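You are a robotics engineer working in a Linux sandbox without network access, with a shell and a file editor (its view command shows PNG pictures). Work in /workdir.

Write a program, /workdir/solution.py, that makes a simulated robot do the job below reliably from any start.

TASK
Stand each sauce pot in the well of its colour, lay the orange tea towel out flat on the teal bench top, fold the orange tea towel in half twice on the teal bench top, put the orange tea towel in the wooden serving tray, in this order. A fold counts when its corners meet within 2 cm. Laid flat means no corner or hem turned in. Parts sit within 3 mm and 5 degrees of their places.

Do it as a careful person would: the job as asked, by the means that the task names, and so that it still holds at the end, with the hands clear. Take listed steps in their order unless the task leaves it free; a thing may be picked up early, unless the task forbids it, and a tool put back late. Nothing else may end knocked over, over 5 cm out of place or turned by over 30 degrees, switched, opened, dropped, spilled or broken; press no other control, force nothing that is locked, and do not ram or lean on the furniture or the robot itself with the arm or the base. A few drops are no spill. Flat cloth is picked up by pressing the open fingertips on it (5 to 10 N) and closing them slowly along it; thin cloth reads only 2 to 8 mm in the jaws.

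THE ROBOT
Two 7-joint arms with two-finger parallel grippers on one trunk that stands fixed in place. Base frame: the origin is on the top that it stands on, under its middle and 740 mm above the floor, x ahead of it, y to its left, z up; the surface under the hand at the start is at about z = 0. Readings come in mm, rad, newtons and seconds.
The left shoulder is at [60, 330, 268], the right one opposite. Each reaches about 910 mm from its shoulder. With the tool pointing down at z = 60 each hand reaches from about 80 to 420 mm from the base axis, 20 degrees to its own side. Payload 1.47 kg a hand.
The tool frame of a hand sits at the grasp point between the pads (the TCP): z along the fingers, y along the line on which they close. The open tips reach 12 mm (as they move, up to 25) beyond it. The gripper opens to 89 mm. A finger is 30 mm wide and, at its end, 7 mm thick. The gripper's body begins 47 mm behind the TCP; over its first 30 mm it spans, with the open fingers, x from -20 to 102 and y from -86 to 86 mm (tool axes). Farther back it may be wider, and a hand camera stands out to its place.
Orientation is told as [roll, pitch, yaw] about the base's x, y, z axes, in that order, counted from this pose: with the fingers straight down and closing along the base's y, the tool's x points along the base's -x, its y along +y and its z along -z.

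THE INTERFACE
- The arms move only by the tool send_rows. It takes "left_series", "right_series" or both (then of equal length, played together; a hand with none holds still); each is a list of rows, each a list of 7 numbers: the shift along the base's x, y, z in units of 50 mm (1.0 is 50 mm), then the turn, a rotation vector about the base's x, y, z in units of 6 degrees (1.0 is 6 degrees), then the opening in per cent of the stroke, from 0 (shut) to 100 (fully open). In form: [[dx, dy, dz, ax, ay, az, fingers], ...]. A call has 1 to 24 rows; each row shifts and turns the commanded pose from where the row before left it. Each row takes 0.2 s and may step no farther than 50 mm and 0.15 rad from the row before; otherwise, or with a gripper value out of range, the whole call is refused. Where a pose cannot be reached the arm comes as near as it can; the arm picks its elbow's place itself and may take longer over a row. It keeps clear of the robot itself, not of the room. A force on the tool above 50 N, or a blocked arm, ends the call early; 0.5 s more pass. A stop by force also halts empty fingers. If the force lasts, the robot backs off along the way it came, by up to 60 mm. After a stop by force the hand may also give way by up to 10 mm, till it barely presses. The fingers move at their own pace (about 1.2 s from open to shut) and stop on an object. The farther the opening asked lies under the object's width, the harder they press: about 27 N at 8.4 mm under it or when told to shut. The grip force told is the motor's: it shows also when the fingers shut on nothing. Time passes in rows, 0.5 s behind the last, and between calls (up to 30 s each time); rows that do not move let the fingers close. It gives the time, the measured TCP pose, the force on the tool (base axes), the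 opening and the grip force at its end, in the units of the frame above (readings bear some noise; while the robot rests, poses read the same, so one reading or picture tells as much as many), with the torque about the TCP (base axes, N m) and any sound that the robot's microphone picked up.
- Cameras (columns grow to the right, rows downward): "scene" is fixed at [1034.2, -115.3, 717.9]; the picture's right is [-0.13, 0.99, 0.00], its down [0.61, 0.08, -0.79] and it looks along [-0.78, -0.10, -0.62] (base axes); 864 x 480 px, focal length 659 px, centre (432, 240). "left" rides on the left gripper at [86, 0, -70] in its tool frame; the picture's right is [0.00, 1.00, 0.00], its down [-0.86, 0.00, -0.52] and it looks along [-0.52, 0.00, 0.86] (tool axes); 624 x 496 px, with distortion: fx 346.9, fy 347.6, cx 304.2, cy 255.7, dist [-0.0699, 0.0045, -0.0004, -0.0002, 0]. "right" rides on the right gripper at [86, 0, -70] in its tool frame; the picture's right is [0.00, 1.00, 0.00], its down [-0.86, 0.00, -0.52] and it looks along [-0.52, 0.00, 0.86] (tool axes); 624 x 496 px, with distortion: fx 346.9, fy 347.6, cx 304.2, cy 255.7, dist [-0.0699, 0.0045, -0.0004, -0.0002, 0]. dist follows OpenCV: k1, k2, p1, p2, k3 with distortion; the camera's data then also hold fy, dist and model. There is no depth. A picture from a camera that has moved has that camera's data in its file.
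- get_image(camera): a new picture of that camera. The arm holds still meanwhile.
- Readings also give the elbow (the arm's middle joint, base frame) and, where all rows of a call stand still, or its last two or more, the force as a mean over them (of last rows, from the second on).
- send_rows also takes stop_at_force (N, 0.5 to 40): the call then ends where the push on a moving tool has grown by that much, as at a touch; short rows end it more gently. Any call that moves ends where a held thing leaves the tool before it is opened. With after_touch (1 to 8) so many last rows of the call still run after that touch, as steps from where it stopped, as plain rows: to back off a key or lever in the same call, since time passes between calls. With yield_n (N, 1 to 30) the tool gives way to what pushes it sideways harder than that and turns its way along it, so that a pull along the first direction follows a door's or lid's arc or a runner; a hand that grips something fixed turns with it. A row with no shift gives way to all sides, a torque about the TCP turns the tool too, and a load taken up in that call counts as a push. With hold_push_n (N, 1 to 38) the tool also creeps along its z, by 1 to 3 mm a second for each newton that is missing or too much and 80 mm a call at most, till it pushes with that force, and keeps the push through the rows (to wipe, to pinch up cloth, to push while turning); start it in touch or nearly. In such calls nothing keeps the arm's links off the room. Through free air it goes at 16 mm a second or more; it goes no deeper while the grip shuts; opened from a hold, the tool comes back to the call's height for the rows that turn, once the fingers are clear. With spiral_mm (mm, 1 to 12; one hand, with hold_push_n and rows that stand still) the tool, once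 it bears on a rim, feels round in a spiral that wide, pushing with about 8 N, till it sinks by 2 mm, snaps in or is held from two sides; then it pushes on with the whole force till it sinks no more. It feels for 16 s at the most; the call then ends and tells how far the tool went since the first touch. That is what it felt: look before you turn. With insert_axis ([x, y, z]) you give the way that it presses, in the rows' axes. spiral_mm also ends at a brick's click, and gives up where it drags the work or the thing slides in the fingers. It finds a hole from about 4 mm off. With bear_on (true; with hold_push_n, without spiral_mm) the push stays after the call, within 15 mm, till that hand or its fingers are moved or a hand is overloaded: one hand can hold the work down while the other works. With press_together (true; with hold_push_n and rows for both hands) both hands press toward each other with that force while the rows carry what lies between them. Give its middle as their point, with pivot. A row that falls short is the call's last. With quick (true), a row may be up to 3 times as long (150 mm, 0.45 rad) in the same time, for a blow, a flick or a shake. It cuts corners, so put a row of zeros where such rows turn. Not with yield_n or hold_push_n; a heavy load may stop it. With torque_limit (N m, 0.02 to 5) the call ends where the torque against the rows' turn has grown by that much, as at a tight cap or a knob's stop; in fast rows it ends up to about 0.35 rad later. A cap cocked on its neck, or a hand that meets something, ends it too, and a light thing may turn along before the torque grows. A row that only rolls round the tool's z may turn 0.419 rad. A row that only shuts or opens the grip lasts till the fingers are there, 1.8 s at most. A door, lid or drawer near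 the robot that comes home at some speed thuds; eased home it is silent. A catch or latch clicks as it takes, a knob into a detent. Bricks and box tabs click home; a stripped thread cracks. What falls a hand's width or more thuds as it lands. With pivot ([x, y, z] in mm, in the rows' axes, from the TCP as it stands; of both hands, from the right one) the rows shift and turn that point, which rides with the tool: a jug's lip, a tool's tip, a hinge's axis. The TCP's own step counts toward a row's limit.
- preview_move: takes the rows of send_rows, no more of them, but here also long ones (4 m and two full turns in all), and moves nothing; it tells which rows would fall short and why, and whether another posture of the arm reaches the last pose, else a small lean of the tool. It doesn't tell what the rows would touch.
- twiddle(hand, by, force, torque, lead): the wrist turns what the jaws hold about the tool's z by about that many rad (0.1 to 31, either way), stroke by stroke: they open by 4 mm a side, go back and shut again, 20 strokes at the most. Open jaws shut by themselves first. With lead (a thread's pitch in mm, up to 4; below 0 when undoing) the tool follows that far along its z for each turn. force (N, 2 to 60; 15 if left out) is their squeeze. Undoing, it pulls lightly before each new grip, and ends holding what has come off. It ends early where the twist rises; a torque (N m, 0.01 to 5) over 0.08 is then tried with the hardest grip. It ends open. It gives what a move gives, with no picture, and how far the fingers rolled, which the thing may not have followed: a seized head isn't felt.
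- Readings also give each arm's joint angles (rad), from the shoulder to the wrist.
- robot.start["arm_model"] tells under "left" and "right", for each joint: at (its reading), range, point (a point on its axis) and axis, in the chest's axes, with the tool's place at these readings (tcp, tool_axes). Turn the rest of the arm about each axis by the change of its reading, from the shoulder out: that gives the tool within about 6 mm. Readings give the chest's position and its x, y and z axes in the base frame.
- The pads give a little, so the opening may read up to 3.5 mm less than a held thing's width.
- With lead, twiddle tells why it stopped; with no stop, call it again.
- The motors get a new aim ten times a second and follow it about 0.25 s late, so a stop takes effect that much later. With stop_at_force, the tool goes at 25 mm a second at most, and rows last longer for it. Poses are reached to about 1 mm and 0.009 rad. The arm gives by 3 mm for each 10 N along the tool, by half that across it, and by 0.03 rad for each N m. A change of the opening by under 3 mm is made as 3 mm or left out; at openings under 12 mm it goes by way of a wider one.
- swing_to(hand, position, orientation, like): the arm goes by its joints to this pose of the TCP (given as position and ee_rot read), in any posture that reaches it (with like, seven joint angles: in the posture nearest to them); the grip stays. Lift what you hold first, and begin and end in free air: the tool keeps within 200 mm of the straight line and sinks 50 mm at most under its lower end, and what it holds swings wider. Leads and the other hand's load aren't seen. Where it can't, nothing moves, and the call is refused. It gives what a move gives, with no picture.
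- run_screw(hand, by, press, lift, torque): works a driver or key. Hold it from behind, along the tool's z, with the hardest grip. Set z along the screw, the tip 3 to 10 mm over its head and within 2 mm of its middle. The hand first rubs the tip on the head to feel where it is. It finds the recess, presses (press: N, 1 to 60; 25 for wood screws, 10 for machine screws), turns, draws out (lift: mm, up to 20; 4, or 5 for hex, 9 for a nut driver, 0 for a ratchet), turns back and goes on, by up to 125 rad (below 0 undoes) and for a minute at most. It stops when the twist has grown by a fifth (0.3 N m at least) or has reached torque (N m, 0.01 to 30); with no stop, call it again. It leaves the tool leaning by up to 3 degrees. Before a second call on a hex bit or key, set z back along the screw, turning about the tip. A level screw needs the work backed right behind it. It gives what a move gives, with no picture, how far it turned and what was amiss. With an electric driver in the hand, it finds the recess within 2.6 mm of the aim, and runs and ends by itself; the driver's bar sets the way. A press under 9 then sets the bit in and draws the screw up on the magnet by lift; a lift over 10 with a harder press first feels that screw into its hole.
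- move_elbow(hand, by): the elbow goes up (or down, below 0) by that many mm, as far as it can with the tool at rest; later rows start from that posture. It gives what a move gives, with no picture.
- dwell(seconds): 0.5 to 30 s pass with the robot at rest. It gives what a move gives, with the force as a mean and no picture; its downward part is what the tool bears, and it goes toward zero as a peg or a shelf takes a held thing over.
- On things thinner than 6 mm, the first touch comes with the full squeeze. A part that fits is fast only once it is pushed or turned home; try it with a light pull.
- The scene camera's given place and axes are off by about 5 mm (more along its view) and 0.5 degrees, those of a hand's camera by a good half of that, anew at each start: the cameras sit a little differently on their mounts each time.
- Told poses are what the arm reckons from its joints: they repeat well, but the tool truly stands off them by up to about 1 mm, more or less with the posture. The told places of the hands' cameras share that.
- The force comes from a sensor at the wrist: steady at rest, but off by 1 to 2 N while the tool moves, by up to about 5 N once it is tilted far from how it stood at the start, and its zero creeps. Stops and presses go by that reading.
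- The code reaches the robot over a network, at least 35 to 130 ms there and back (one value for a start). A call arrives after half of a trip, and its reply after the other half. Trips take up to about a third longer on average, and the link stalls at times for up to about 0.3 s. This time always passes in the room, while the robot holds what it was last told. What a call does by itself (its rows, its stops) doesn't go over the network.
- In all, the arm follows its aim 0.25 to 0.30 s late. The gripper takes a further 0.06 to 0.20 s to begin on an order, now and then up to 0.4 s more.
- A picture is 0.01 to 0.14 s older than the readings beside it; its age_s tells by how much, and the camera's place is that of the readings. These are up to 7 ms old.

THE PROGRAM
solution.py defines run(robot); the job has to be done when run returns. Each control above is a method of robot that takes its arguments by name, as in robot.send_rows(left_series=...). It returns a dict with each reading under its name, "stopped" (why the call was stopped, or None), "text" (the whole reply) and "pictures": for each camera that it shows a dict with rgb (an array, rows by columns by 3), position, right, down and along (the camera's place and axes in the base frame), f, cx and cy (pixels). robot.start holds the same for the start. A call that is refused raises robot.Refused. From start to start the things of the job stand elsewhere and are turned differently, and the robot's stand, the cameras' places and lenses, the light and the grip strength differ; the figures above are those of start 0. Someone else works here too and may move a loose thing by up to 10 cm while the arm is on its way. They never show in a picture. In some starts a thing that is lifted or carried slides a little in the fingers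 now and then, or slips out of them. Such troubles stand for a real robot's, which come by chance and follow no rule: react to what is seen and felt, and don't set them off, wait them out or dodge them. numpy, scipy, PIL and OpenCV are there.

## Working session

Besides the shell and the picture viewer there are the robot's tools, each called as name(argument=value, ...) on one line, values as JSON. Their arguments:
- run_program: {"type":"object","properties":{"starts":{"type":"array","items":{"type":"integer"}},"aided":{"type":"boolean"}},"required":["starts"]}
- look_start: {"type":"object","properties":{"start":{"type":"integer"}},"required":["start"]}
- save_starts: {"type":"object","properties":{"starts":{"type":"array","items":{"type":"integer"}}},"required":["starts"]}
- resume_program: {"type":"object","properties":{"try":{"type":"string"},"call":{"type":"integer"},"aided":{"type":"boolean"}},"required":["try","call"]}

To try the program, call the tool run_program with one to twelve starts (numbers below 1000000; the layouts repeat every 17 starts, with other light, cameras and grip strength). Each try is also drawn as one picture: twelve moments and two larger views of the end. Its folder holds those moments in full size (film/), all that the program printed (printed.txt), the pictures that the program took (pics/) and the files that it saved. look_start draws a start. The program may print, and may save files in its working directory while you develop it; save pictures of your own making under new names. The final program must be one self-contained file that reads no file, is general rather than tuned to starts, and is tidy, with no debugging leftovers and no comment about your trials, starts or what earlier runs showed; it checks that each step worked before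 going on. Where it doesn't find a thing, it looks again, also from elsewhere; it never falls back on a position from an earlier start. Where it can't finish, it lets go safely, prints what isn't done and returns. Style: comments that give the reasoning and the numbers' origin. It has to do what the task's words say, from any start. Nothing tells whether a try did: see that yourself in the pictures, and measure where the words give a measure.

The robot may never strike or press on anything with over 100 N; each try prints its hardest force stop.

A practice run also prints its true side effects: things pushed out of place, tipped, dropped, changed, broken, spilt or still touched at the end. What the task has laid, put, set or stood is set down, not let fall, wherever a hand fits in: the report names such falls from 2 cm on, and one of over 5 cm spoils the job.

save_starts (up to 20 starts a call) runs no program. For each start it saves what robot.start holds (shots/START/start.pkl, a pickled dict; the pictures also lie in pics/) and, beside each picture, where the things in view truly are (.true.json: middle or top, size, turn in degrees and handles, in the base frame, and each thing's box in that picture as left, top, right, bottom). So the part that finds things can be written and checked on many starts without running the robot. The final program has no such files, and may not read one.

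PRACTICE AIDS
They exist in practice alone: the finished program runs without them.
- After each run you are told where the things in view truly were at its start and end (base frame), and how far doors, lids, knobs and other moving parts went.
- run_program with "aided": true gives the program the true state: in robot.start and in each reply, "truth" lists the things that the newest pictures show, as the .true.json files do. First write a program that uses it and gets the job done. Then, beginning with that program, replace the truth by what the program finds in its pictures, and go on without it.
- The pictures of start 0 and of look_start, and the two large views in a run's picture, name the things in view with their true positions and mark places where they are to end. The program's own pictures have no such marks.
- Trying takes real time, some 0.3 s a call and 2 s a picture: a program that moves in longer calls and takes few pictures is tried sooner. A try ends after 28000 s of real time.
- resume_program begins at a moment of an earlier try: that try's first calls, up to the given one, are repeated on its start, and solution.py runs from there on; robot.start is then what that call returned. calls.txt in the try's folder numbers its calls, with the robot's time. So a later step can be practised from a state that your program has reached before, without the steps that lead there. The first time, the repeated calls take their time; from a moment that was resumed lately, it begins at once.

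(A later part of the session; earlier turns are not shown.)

```bash
cd /workdir && ls && ls dev runs | head -100 && wc -l dev/*.py && cat dev/p0_core.py
```

```text
dev
pics
runs
shots
solution.py
start0
v
dev:
base0.py
c1.py
c2.py
c3.py
c4.py
c5.py
dbg.py
e1.py
e2.py
e3.py
mock.py
mont.py
p0_core.py
p1_see.py
p2_room.py
p3_pots.py

runs:
002_start2
003_start0
003_start16
003_start2
003_start4
003_start5
003_start6
004_start0
004_start1
004_start10
004_start11
004_start13
004_start14
004_start2
004_start3
004_start4
004_start5
004_start8
004_start9
005_start0
005_start11
005_start13
005_start15
005_start2
005_start5
006_start0
006_start11
006_start13
006_start15
006_start2
006_start5
   44 dev/base0.py
   35 dev/c1.py
   42 dev/c2.py
   27 dev/c3.py
   17 dev/c4.py
   11 dev/c5.py
   21 dev/dbg.py
   38 dev/e1.py
   30 dev/e2.py
    6 dev/e3.py
   67 dev/mock.py
   15 dev/mont.py
  285 dev/p0_core.py
  195 dev/p1_see.py
  146 dev/p2_room.py
  248 dev/p3_pots.py
 1227 total
import itertools
from functools import cached_property

import cv2
import numpy as np
from scipy import ndimage, optimize, signal
from scipy.spatial.transform import Rotation

HANDS = ("left", "right")
UP = np.array([0.0, 0.0, 1.0])
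TOOL_DOWN = np.diag([-1.0, 1.0, -1.0])   # tool axes at roll = pitch = yaw = 0
TEAL = np.array([0.345, 0.51, 0.51])     # the bench's colour in a neutral picture
STROKE = 89.0                            # mm between the fully open fingers


class GiveUp(Exception):
    """A step cannot be finished; the message says what is not done."""


# ----------------------------------------------------------------- geometry

def unit(v):
    return np.asarray(v, float) / max(np.linalg.norm(v), 1e-9)


def dist(a, b):
    return float(np.linalg.norm(np.subtract(a, b)))


def heading(v):
    return float(np.degrees(np.arctan2(v[1], v[0])))


def direction(degrees):
    return np.stack([np.cos(np.radians(degrees)), np.sin(np.radians(degrees))], axis=-1)


def left_of(v):
    return np.stack([-v[..., 1], v[..., 0]], axis=-1)


def wrap(degrees):
    return (degrees + 180.0) % 360.0 - 180.0


def at(xy, z):
    """Points from their x, y (any further coordinate is dropped) and a height."""
    xy = np.asarray(xy, float)[..., :2]
    return np.concatenate([xy, np.broadcast_to(z, xy.shape[:-1])[..., None]], axis=-1)


def climb(score, start, span):
    """The best point of `score` within `span` of `start`, by ever finer grids."""
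    square = np.array(list(itertools.product(range(-6, 7), repeat=2)), float)
    for step in (span / 6, span / 24, span / 96):
        places = start + step * square
        scores = score(places)
        start = places[scores.argmax()]
    return start, float(scores.max())


class Pose:
    """A tool pose: the TCP, the yaw and the lean, in degrees. The camera sits on the
    side opposite to direction(yaw) and looks that way. The lean tells how far the
    fingers point away from straight down: toward direction(yaw), and to its left."""

    def __init__(self, p, yaw, lean=(0.0, 0.0)):
        self.p, self.yaw, self.lean = np.array(p, float), float(yaw), np.array(lean, float)

    @classmethod
    def leaning(cls, p, yaw, level):
        """The same, with the lean given as a vector in the base's x and y."""
        return cls(p, yaw, (np.dot(level, direction(yaw)), np.dot(level, direction(yaw + 90))))

    @classmethod
    def of(cls, p, axes):
        level = np.degrees(np.arccos(np.clip(-axes[2, 2], -1, 1))) * unit(axes[:2, 2])
        upright = (cls(p, 0.0, level).axes @ TOOL_DOWN).T @ axes
        return cls.leaning(p, heading(-upright[:2, 0]), level)

    @property
    def axes(self):
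        tilt = Rotation.from_rotvec([self.lean[1], -self.lean[0], 0.0], degrees=True)
        return (Rotation.from_euler("z", self.yaw, degrees=True) * tilt).as_matrix() @ TOOL_DOWN

    def moved(self, shift):
        return Pose(self.p + shift, self.yaw, self.lean)

    def to(self, p):
        return Pose(p, self.yaw, self.lean)

    def toward(self, other, s):
        return Pose(self.p + s * (other.p - self.p), self.yaw + s * (other.yaw - self.yaw),
                    self.lean + s * (other.lean - self.lean))


class View:
    """One picture with its camera model."""

    def __init__(self, picture, mount=np.zeros(6)):
        self.picture = picture
        self.rgb = np.ascontiguousarray(picture["rgb"])
        told = np.array([picture[k] for k in ("right", "down", "along")], float).T
        # `mount` is how far the camera truly sits off its told place, in its own axes.
        self.origin = np.array(picture["position"], float) + told @ mount[:3]
        self.axes = told @ Rotation.from_rotvec(mount[3:], degrees=True).as_matrix()
        self.K = np.array([[picture["f"], 0, picture["cx"]],
                           [0, picture.get("fy", picture["f"]), picture["cy"]], [0, 0, 1.0]])
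        self.lens = np.array(picture.get("dist", np.zeros(5)), float)

    def project(self, points):
        """Pixels of base-frame points; far outside the picture for those not in front."""
        points = np.asarray(points, float)
        c = (points.reshape(-1, 3) - self.origin) @ self.axes
        x, y = (c[:, :2] / np.maximum(c[:, 2:], 1e-3)).T
        r2 = np.minimum(x * x + y * y, 3.0)   # the lens polynomial holds only in the picture
        k1, k2, p1, p2, k3 = self.lens[:5]
        radial = 1 + r2 * (k1 + r2 * (k2 + r2 * k3))
        u = x * radial + 2 * p1 * x * y + p2 * (r2 + 2 * x * x)
        v = y * radial + 2 * p2 * x * y + p1 * (r2 + 2 * y * y)
        pixels = np.c_[u, v] * self.K[[0, 1], [0, 1]] + self.K[:2, 2]
        pixels[c[:, 2] < 1] = -1e4
        return np.clip(pixels, -1e4, 1e4).reshape(points.shape[:-1] + (2,))

    def rays(self, pixels):
        flat = cv2.undistortPoints(np.asarray(pixels, float).reshape(-1, 1, 2), self.K, self.lens)
        rays = np.c_[flat.reshape(-1, 2), np.ones(len(flat))] @ self.axes.T
        return rays / np.linalg.norm(rays, axis=1, keepdims=True)

    def on_level(self, pixels, z):
        """x, y where the pixels' rays meet the level plane at height z."""
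        rays = self.rays(pixels)
        reach = (z - self.origin[2]) / np.minimum(rays[:, 2:], -1e-3)
        return (self.origin + rays * reach)[:, :2].reshape(np.shape(pixels))

    def sample(self, image, points):
        """The image's values at base-frame points; 0 outside the picture."""
        pixels = self.project(points).astype(np.float32)
        count = pixels.size // 2
        block = np.resize(pixels, (count // 1024 + 1, 1024, 2))   # remap limits a side's length
        values = cv2.remap(np.asarray(image, np.float32), block, None, cv2.INTER_LINEAR)
        return values.reshape(block.size // 2, -1)[:count].reshape(pixels.shape[:-1] + image.shape[2:])

    @cached_property
    def colour(self):
        """The picture, smoothed and scaled so that the bench has its usual teal:
        that takes out each camera's brightness and colour cast."""
        rgb = cv2.GaussianBlur(self.rgb.astype(np.float32) / 255.0, (0, 0), 0.7)
        h, s, v = cv2.split(cv2.cvtColor(rgb, cv2.COLOR_RGB2HSV))
        bench = (h > 140) & (h < 220) & (s > 0.15) & (v > 0.25)
        if bench.mean() < 0.02:
            return rgb
        return rgb * (TEAL / np.median(rgb[bench], axis=0)).astype(np.float32)

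    @cached_property
    def mask(self):
        """Pixels by material. Each limit lies between the hues of the balanced
        materials: chilli 5, towel 24, wood 33, mango 44, mint 109, bench 180."""
        h, s, v = cv2.split(cv2.cvtColor(self.colour, cv2.COLOR_RGB2HSV))
        return {"teal": (h > 150) & (h < 210) & (s > 0.14) & (v > 0.16),
                "red": ((h < 13) | (h > 345)) & (s > 0.42) & (v > 0.2),
                "yellow": (h > 38) & (h < 66) & (s > 0.46) & (v > 0.3),
                "green": (h > 90) & (h < 135) & (s > 0.28) & (v > 0.18),
                "white": (s < 0.13) & (v > 0.48),
                "wood": (h > 27) & (h < 38) & (s > 0.33) & (s < 0.56) & (v > 0.2),
                "dark": (s < 0.2) & (v < 0.36)}


# ------------------------------------------------------------------- motion

class Arms:
    """Both arms: keeps the latest readings and turns way points into rows."""

    def __init__(self, robot):
        self.robot, self.now = robot, robot.start
        model = robot.start["arm_model"]
        chest = np.array(robot.start["chest position"], float)
        self.shoulder = {h: chest + model[h]["point"][0] for h in HANDS}
        # The two arms count their joints about the upright in opposite senses.
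        self.sense = {h: np.sign(model[h]["axis"][0][2]) for h in HANDS}
        self.gap = {h: float(robot.start[h + "_opening"]) for h in HANDS}
        self.mount = {camera: np.zeros(6) for camera in HANDS + ("scene",)}

    def note(self, reply):
        self.now = {**self.now, **reply}
        return reply

    def bearing(self, hand, p):
        return heading(np.subtract(p[:2], self.shoulder[hand][:2]))

    def twist(self, hand, pose):
        """The wrist's turn from the middle of its range, where the camera is on the
        side away from the shoulder. The joint ends at 175 degrees either way."""
        return wrap(pose.yaw - self.bearing(hand, pose.p) - 180.0)

    def pose(self, hand):
        """The measured pose, its yaw counted on through the wrist joint's turn."""
        axes = Rotation.from_euler("xyz", self.now[hand + "_ee_rot"]).as_matrix() @ TOOL_DOWN
        pose = Pose.of(self.now[hand + "_position"], axes)
        joint = -self.sense[hand] * np.degrees(self.now[hand + "_joint angles"][6])
        near = self.bearing(hand, pose.p) + 180.0 + joint
        pose.yaw = near + wrap(pose.yaw - near)
        return pose

    def opening(self, hand):
        return float(self.now[hand + "_opening"])

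    def force(self, hand):
        return np.array(self.now[hand + "_contact_force"], float)

    def rows(self, paths, step, row_turn=0.14):
        """Rows through the way points, the hands keeping in time with each other; the
        interface allows 50 mm and 0.15 rad a row. Every yaw is reached the way round
        that does not cross the wrist's stop."""
        paths = {h: [p] if isinstance(p, Pose) else list(p) for h, p in paths.items()}
        here = {h: self.pose(h) for h in paths}
        series = {h: [] for h in paths}
        for k in range(max(map(len, paths.values()))):
            there, count = {}, 1
            for h, path in paths.items():
                goal = path[min(k, len(path) - 1)]
                yaw = self.bearing(h, goal.p) + 180.0 + self.twist(h, goal)
                there[h] = Pose(goal.p, yaw, goal.lean)
                turn = np.radians(np.hypot(yaw - here[h].yaw, dist(goal.lean, here[h].lean)))
                count = max(count, int(np.ceil(dist(goal.p, here[h].p) / step)),
                            int(np.ceil(turn / row_turn)))
            for h in paths:
                way = [here[h].toward(there[h], s) for s in np.linspace(0, 1, count + 1)]
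                for a, b in zip(way, way[1:]):
                    turn = Rotation.from_matrix(b.axes @ a.axes.T).as_rotvec(degrees=True)
                    series[h].append([*((b.p - a.p) / 50.0), *(turn / 6.0), self.percent(h)])
            here = there
        return {h: np.array(rows).tolist() for h, rows in series.items()}

    def percent(self, hand):
        return float(np.clip(100.0 * self.gap[hand] / STROKE, 0.0, 100.0))

    def send(self, series, **options):
        """Plays rows, 24 to a call; returns why they were stopped, or None."""
        for k in range(0, max(map(len, series.values())), 24):
            part = {h + "_series": rows[k:k + 24] for h, rows in series.items()}
            stopped = self.note(self.robot.send_rows(**part, **options))["stopped"]
            if stopped:
                return stopped
        return None

    def move(self, paths, step=48.0, **options):
        return self.send(self.rows(paths, step), **options)

    def reaches(self, paths):
        """Asks the robot whether it could follow these way points from where it is."""
        series = self.rows(paths, step=400.0, row_turn=1.5)
        try:
            reply = self.robot.preview_move(**{h + "_series": r for h, r in series.items()})
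        except self.robot.Refused:
            return False
        return "short" not in reply["text"]

    def off(self, hand, goal):
        """How far the hand is from a pose, in mm; a degree counts as a millimetre."""
        here = self.pose(hand)
        turn = Rotation.from_matrix(goal.axes @ here.axes.T).magnitude()
        return dist(here.p, goal.p) + float(np.degrees(turn))

    def settle(self, hand, goal):
        """A move ends up to 1 mm off its aim; a short step takes most of that out."""
        for _ in range(2):
            if self.off(hand, goal) > 0.6:
                self.move({hand: goal})

    def grip(self, gaps):
        self.gap.update(gaps)
        return self.send({h: [[0.0] * 6 + [self.percent(h)]] for h in gaps})

    def look(self, camera):
        reply = self.note(self.robot.get_image(camera=camera))
        return View(reply["pictures"][camera], self.mount[camera])

    def swing(self, hand, pose):
        """Goes by the joints to a plain posture: elbow up, wrist near its middle."""
        turn = self.sense[hand] * np.radians([self.bearing(hand, pose.p), -self.twist(hand, pose)])
        like = [turn[0], -0.2, 0.0, 1.9, 0.0, 1.4, turn[1]]
        angles = Rotation.from_matrix(pose.axes @ TOOL_DOWN.T).as_euler("xyz")
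        self.note(self.robot.swing_to(hand=hand, position=pose.p.tolist(),
                                      orientation=angles.tolist(), like=[float(a) for a in like]))
```

```bash
cd /workdir && cat dev/p1_see.py
```

```text
# ------------------------------------------------- finding the rigid things

# Sizes in mm, measured in the hand cameras' pictures.
POT_RADIUS, POT_HEIGHT = 17.3, 60.0
COLOURS = ("red", "white", "green", "yellow")
RIM_RADIUS, RIM_Z, WELL_PITCH = 21.0, 24.0, 48.0   # middle of the 4 mm wide rim
FLOOR_Z, WALL_Z = 6.0, 32.0                        # the tray's floor and wall top
BOX = np.array([194.0, 240.0])                     # the tray without the wells' shelf
ROW_OFFSET, SHELF_END = 156.0, 182.0               # wells and shelf, from the box's middle


class Grid:
    """Square cells on the bench; the rows run along x, the columns along y."""

    def __init__(self, low, high, cell):
        self.low, self.cell = np.array(low, float), cell
        self.xy = np.stack(np.meshgrid(*(np.arange(a, b, cell) for a, b in zip(low, high)),
                                       indexing="ij"), axis=-1)

    def index(self, xy):
        return (np.asarray(xy, float) - self.low) / self.cell

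    def place(self, index):
        return self.low + np.asarray(index, float) * self.cell

    def share(self, views, material, z):
        """For each cell, the share of the views seeing it that show the material."""
        shown, seen = 0.0, 0.3
        for view in views:
            shown = shown + view.sample(view.mask[material], at(self.xy, z))
            clear = view.mask[material] | ~(view.mask["dark"] | view.mask["white"])
            seen = seen + view.sample(clear, at(self.xy, z))
        return shown / seen


def outline(mask):
    """The outer contour of the mask's largest patch, as (column, row) points."""
    contours = cv2.findContours(mask.astype(np.uint8), cv2.RETR_EXTERNAL, cv2.CHAIN_APPROX_NONE)[0]
    return max(contours, key=cv2.contourArea)[:, 0] if contours else np.zeros((0, 2), np.int32)


def depth_in(polygon, points):
    """How far the points lie inside a convex, anticlockwise polygon; below 0 outside."""
    edges = np.roll(polygon, -1, axis=0) - polygon
    inward = left_of(edges / np.linalg.norm(edges, axis=1, keepdims=True))
    return (np.asarray(points)[..., :2] @ inward.T - (polygon * inward).sum(axis=1)).min(axis=-1)


def rectangle(middle, yaw, size):
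    signs = np.array([[-1, -1], [1, -1], [1, 1], [-1, 1]]) / 2
    return middle + signs * size @ direction([yaw, yaw + 90])


def find_bench(views):
    """The outline, anticlockwise, of as much of the bench top as the views show."""
    grid = Grid((-400, -1100), (800, 1100), 4.0)
    teal = ndimage.binary_closing(grid.share(views, "teal", 0.0) > 0.45, iterations=2)
    points = outline(ndimage.binary_opening(teal, iterations=3))
    if len(points) < 200:
        return None
    hull = cv2.convexHull(grid.place(points[:, ::-1]).astype(np.float32))
    return cv2.approxPolyDP(hull, 4.0, True)[:, 0].astype(float)


class Tray:
    """The middle of the tray's box and the direction from there to the row of wells."""

    def __init__(self, middle, yaw):
        self.middle, self.yaw = np.array(middle, float), float(yaw)

    @property
    def wells(self):
        along = WELL_PITCH * (np.arange(4)[:, None] - 1.5) * direction(self.yaw - 90)
        return self.middle + ROW_OFFSET * direction(self.yaw) + along

    @property
    def footprint(self):
        middle = self.middle + (SHELF_END - BOX[1] / 2) / 2 * direction(self.yaw)
        return rectangle(middle, self.yaw, np.array([SHELF_END + BOX[1] / 2, BOX[0]]))

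    def pattern(self, xy):
        """Weights for the points: wood on the box but not around it, colour on the wells."""
        local = (xy - self.middle) @ direction([self.yaw, self.yaw + 90]).T
        beyond = (np.abs(local) - BOX[::-1] / 2 + 2).max(axis=-1)
        wells = np.linalg.norm(xy[..., None, :] - self.wells, axis=-1).min(axis=-1) < RIM_RADIUS + 2
        inside = (beyond < 0) & (beyond > -22)
        around = (beyond > 0) & (beyond < 22) & (local[..., 0] < BOX[1] / 2)
        return inside / inside.sum() - around / around.sum(), wells / wells.sum()


def find_tray(views, bench):
    """Matches the tray's pattern over the whole bench, first coarsely in its turn."""
    grid = Grid(bench.min(axis=0), bench.max(axis=0), 3.0)
    wood = grid.share(views, "wood", WALL_Z / 2)
    tint = sum(grid.share(views, colour, RIM_Z) for colour in ("red", "green", "yellow"))
    patch = Grid((-210, -210), (211, 211), grid.cell).xy

    def match(yaw):
        weights = Tray((0, 0), yaw).pattern(patch)
        score = sum(signal.correlate(image, w, "same", "fft") for image, w in zip((wood, tint), weights))
        return score.max(), yaw, np.unravel_index(score.argmax(), score.shape)

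    coarse = max(map(match, np.arange(0.0, 360.0, 8.0)))[1]
    score, yaw, index = max(map(match, coarse + np.arange(-5.0, 5.5, 1.0)))
    return Tray(grid.place(index), yaw) if score > 0.55 else None


def rim_score(view, places):
    """A well's rim is a ring that is brighter than what lies just in and outside it."""
    bright = view.colour.max(axis=2)
    ring = direction(np.arange(0.0, 360.0, 7.5))
    inner, rim, outer = (view.sample(bright, at(places[:, None] + (RIM_RADIUS + d) * ring, RIM_Z))
                         for d in (-3.5, 0.0, 3.5))
    return np.minimum(rim - inner, rim - outer).clip(-0.03, 0.1).mean(axis=1)


def find_rims(view, tray):
    """The four rims' middles and scores (0.1 for a whole rim) near the tray's place.
    The row is fitted as a whole first, so that no rim is taken for its neighbour."""
    def row(yaw):
        spread = Tray((0, 0), yaw).wells - Tray((0, 0), yaw).wells.mean(axis=0)
        place, score = climb(lambda p: sum(rim_score(view, p + s) for s in spread),
                             tray.wells.mean(axis=0), 12.0)
        return score, place + spread

    guess = max((row(tray.yaw + d) for d in (-3, -1.5, 0, 1.5, 3)), key=lambda r: r[0])[1]
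    places, scores = zip(*(climb(lambda p: rim_score(view, p), g, 2.4) for g in guess))
    return np.array(places), np.array(scores)


def tray_from_rims(rims):
    yaw = heading((np.arange(4) - 1.5) @ rims) + 90
    return Tray(rims.mean(axis=0) - ROW_OFFSET * direction(yaw), yaw)


def rim_colours(view, rims):
    """The wells' colours in the row's order, each colour given out once."""
    points = at(rims[:, None] + RIM_RADIUS * direction(np.arange(0.0, 360.0, 10.0)), RIM_Z)
    votes = np.array([view.sample(view.mask[c], points).mean(axis=1) for c in COLOURS]).T
    return [COLOURS[k] for k in optimize.linear_sum_assignment(-votes)[1]]


def fit_mount(pictures, rims):
    """How far a hand camera sits off its told place, from the same row of rims seen
    with the hand turned several ways. The stated errors, 3 mm and 0.3 degrees, are
    the prior; a rim is found to about 0.3 mm."""
    pixels = [View(p).project(at(r, RIM_Z)) for p, r in zip(pictures, rims)]
    first = tray_from_rims(np.mean(rims, axis=0))

    def misfit(x):
        wells = Tray(x[6:8], x[8]).wells
        off = [(View(p, x[:6]).on_level(u, RIM_Z) - wells) / 0.3 for p, u in zip(pictures, pixels)]
        return np.r_[np.ravel(off), x[:3] / 3.0, x[3:6] / 0.3]

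    fit = optimize.least_squares(misfit, np.r_[np.zeros(6), first.middle, first.yaw], loss="soft_l1")
    return fit.x[:6], Tray(fit.x[6:8], fit.x[8]), 0.3 * float(np.std(fit.fun[:-6]))


def pot_outline(view, places, foot, grow):
    """Points on the outline of upright pots as this camera sees them, `grow` mm
    outside it: first 19 round the far half of the lid, then 8 down the sides."""
    away = places - view.origin[:2]
    turn = np.r_[np.linspace(-90, 90, 19), [90] * 4, [-90] * 4]
    height = np.r_[[POT_HEIGHT] * 19, [20, 30, 40, 50] * 2]
    outward = direction(np.degrees(np.arctan2(away[:, 1:], away[:, :1])) + turn)
    return at(places[:, None] + (POT_RADIUS + grow) * outward, foot + height)


def pot_score(view, colour, places, foot):
    """Near 1 where the lid and the sides have the colour and the surroundings have not."""
    lid = at(places[:, None] + np.r_[[[0, 0]], 11 * direction(np.arange(0.0, 360.0, 45.0))],
             foot + POT_HEIGHT)
    own, body = view.mask[colour], view.mask[colour] | view.mask["white"]   # white labels
    inside = view.sample(body, pot_outline(view, places, foot, -5.0)).mean(axis=1)
    outside = view.sample(own, pot_outline(view, places, foot, 5.0)).mean(axis=1)
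    return np.minimum(view.sample(own, lid).mean(axis=1), inside) - outside


def find_pot(view, colour, region, foot=0.0):
    """The best (score, place) for an upright pot among the points of `region`."""
    lid = view.sample(view.mask[colour], at(region, foot + POT_HEIGHT))
    places = region[lid > 0.5]
    if not len(places):
        return 0.0, None
    scores = pot_score(view, colour, places, foot)

    def contrast(p):
        inner, outer = (view.sample(view.colour, pot_outline(view, p, foot, g)) for g in (-0.9, 0.9))
        return np.linalg.norm(inner - outer, axis=2).clip(0, 0.35).mean(axis=1)

    best = places[scores > scores.max() - 0.02]
    best = best[np.linalg.norm(best - places[scores.argmax()], axis=1) < 10].mean(axis=0)
    return float(scores.max()), climb(contrast, best, 4.0)[0]
```

```bash
cd /workdir && cat dev/p2_room.py
```

```text
# ------------------------------------------------- keeping clear of the room

def tip_length(gap):
    """How far the fingertips reach beyond the TCP. The fingers swing on 55 mm links:
    12 mm when open and at most 25, as the interface says."""
    return np.sqrt(55.0 ** 2 - (35.5 - (STROKE - gap) / 2) ** 2) - 30.0


def hand_points(gap):
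    """Points on the outside of the hand, in its tool frame."""
    tip, half = tip_length(gap), gap / 2
    blocks = [((-15, 0, 15), (half, half + 8), (tip, tip - 20)),       # pads
              ((-15, 15), (half + 20,), (tip - 42,)),                  # finger roots
              ((-20, 20), (half + 42,), (-47, -77)),                   # knuckles
              ((70, 86, 102), (0, 20), (-47, -90)),                    # camera
              ((-38, 38), (0, 55), (-80, -150)),                       # body
              ((-70,), (20,), (-85, -130)),                            # box on its back
              ((-45, 45), (25,), (-200, -260)), ((0,), (50,), (-200, -260))]   # wrist
    points = np.array([p for block in blocks for p in itertools.product(*block)], float)
    return np.r_[points, points * [1, -1, 1]]


class Room(Arms):
    """The arms together with what is known of the bench and the things on it."""

    def __init__(self, robot):
        super().__init__(robot)
        self.bench, self.tray, self.heap = None, None, None
        self.pots = {}   # colour: (place, height of its foot)

    def posts(self, without=None):
        """Upright cylinders to keep off, as rows of x, y, radius, bottom, top."""
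        posts = [(0, 0, 52, 0, 60), (20, 0, 40, 55, 112), (-70, 0, 40, 55, 112),
                 (-15, 0, 28, 0, 900)]                        # the mast between the arms
        for x, y, _ in self.shoulder.values():
            posts += [(x, y, 64, 0, 14), (x, y, 48, 0, 200), (x, y, 78, 190, 330)]
        posts += [(*place, POT_RADIUS, 0, foot + POT_HEIGHT)
                  for colour, (place, foot) in self.pots.items() if colour != without]
        return np.array(posts + ([self.heap] if self.heap else []), float)

    def room_at(self, points, without=None):
        """The least distance from the points to the posts and the tray."""
        posts, z = self.posts(without), points[:, 2:]
        aside = np.linalg.norm(points[:, None, :2] - posts[:, :2], axis=2) - posts[:, 2]
        room = np.max([aside, z - posts[:, 4], posts[:, 3] - z], axis=0).min()
        if self.tray is not None:
            room = min(room, np.maximum(-depth_in(self.tray.footprint, points), z[:, 0] - WALL_Z).min())
        return float(room)

    def clearance(self, pose, gap, without=None):
        return self.room_at(pose.p + hand_points(gap) @ pose.axes.T, without)

    def stretch(self, hand, pose):
        """From the shoulder to the wrist joint, which lies 247 mm behind the TCP and
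        76 mm to the side (arm_model). The arm spans about 100 to 645 mm."""
        along = pose.axes[:, 2]
        to_flange = pose.p - 247.0 * along - self.shoulder[hand]
        ahead = float(to_flange @ along)
        return float(np.hypot(ahead, np.linalg.norm(to_flange - ahead * along) - 76.0))

    def in_reach(self, hand, pose):
        return 125 < self.stretch(hand, pose) < 628 and abs(self.twist(hand, pose)) < 155

    def route(self, hand, start, goal, z=0.0):
        """Way points on an arc round the hand's own shoulder, at the height z or more:
        a straight line might pass too near the arm's foot (nearer than 190 mm)."""
        ends = [np.array([dist(p.p[:2], self.shoulder[hand][:2]), self.bearing(hand, p.p),
                          self.twist(hand, p), max(p.p[2], z), *p.lean]) for p in (start, goal)]
        legs = max(1, int(np.ceil(abs(ends[1][1] - ends[0][1]) / 28.0)))
        way = []
        for k in range(legs + 1):
            radius, bearing, twist, height, *lean = ends[0] + (ends[1] - ends[0]) * k / legs
            radius = max(radius, 190.0) if 0 < k < legs else radius
            place = self.shoulder[hand][:2] + radius * direction(bearing)
            way.append(Pose(at(place, height), bearing + 180 + twist, lean))
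        return way[0 if start.p[2] < z - 3 else 1:] + ([goal] if goal.p[2] < z else [])

    def along(self, hand, start, way):
        """Poses every 30 mm or 15 degrees along the way points."""
        poses = []
        for a, b in zip([start] + way, way):
            a, b = (Pose(p.p, self.bearing(hand, p.p) + 180 + self.twist(hand, p), p.lean) for p in (a, b))
            count = int(max(dist(a.p, b.p) / 30, abs(a.yaw - b.yaw) / 15)) + 2
            poses += [a.toward(b, s) for s in np.linspace(0, 1, count)[1:]]
        return poses

    def clear_route(self, hand, start, goal, gap, load=None, without=None):
        """The lowest route on which the hand, and the tool-frame points of its `load`,
        keep 12 mm off everything, or as much as they have at its ends; else None."""
        points = hand_points(gap) if load is None else np.r_[hand_points(gap), load]

        def room(pose):
            return self.room_at(pose.p + points @ pose.axes.T, without)

        need = min(12.0, room(start) - 1, room(goal) - 1)
        for z in (0.0, 115.0, 150.0, 190.0, 260.0):
            way = self.route(hand, start, goal, z)
            if all(room(p) > need for p in self.along(hand, start, way)):
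                return way
        return None

    def travel(self, hand, goal, step=48.0, load=None, without=None):
        """Takes the hand to the goal if there is a way; tells whether it got there."""
        if self.off(hand, goal) < 2:
            return True
        way = self.clear_route(hand, self.pose(hand), goal, self.gap[hand], load, without)
        if way is None or not self.reaches({hand: way}):
            return False
        return not self.move({hand: way}, step) and self.off(hand, goal) < 8

    def rest_pose(self, hand):
        """High up on the hand's own side, out of the other hand's way and view."""
        bearing = 48.0 * np.sign(self.shoulder[hand][1])
        return Pose(at(self.shoulder[hand][:2] + 400 * direction(bearing), 380), bearing + 180)

    def park(self, hand):
        goal = self.rest_pose(hand)
        if self.off(hand, goal) > 15 and not self.travel(hand, goal):
            here = self.pose(hand)
            self.move({hand: here.moved(-80 * here.axes[:, 2])})
            self.swing(hand, goal)

    def viewpoint(self, hand, target, distance, twist, lean=0.0):
        """A pose whose camera has the target at that distance, 18 degrees off the
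        fingers' direction: in the upper part of the picture, clear of the fingers."""
        pose = Pose(np.zeros(3), self.bearing(hand, target) + 180 + twist, (lean, 0))
        sight = np.array([86.0, 0, -70]) + distance * np.array([-0.31, 0, 0.95])
        return pose.to(target - pose.axes @ sight)

    def look_at(self, hand, target, distance, twists=(0, 50, -50, 100, -100), **route):
        """A picture of the target from the first viewpoint that the hand can take."""
        for lean, twist in itertools.product((0, 20, -20, -40), twists):
            pose = self.viewpoint(hand, target, distance, twist, lean)
            if (self.in_reach(hand, pose) and self.clearance(pose, self.gap[hand]) > 10
                    and self.travel(hand, pose, **route)):
                return self.look(hand)
        return None

    def nearer_hand(self, place):
        return min(HANDS, key=lambda h: dist(place[:2], self.shoulder[h][:2]))


def other(hand):
    return HANDS[1 - HANDS.index(hand)]
```

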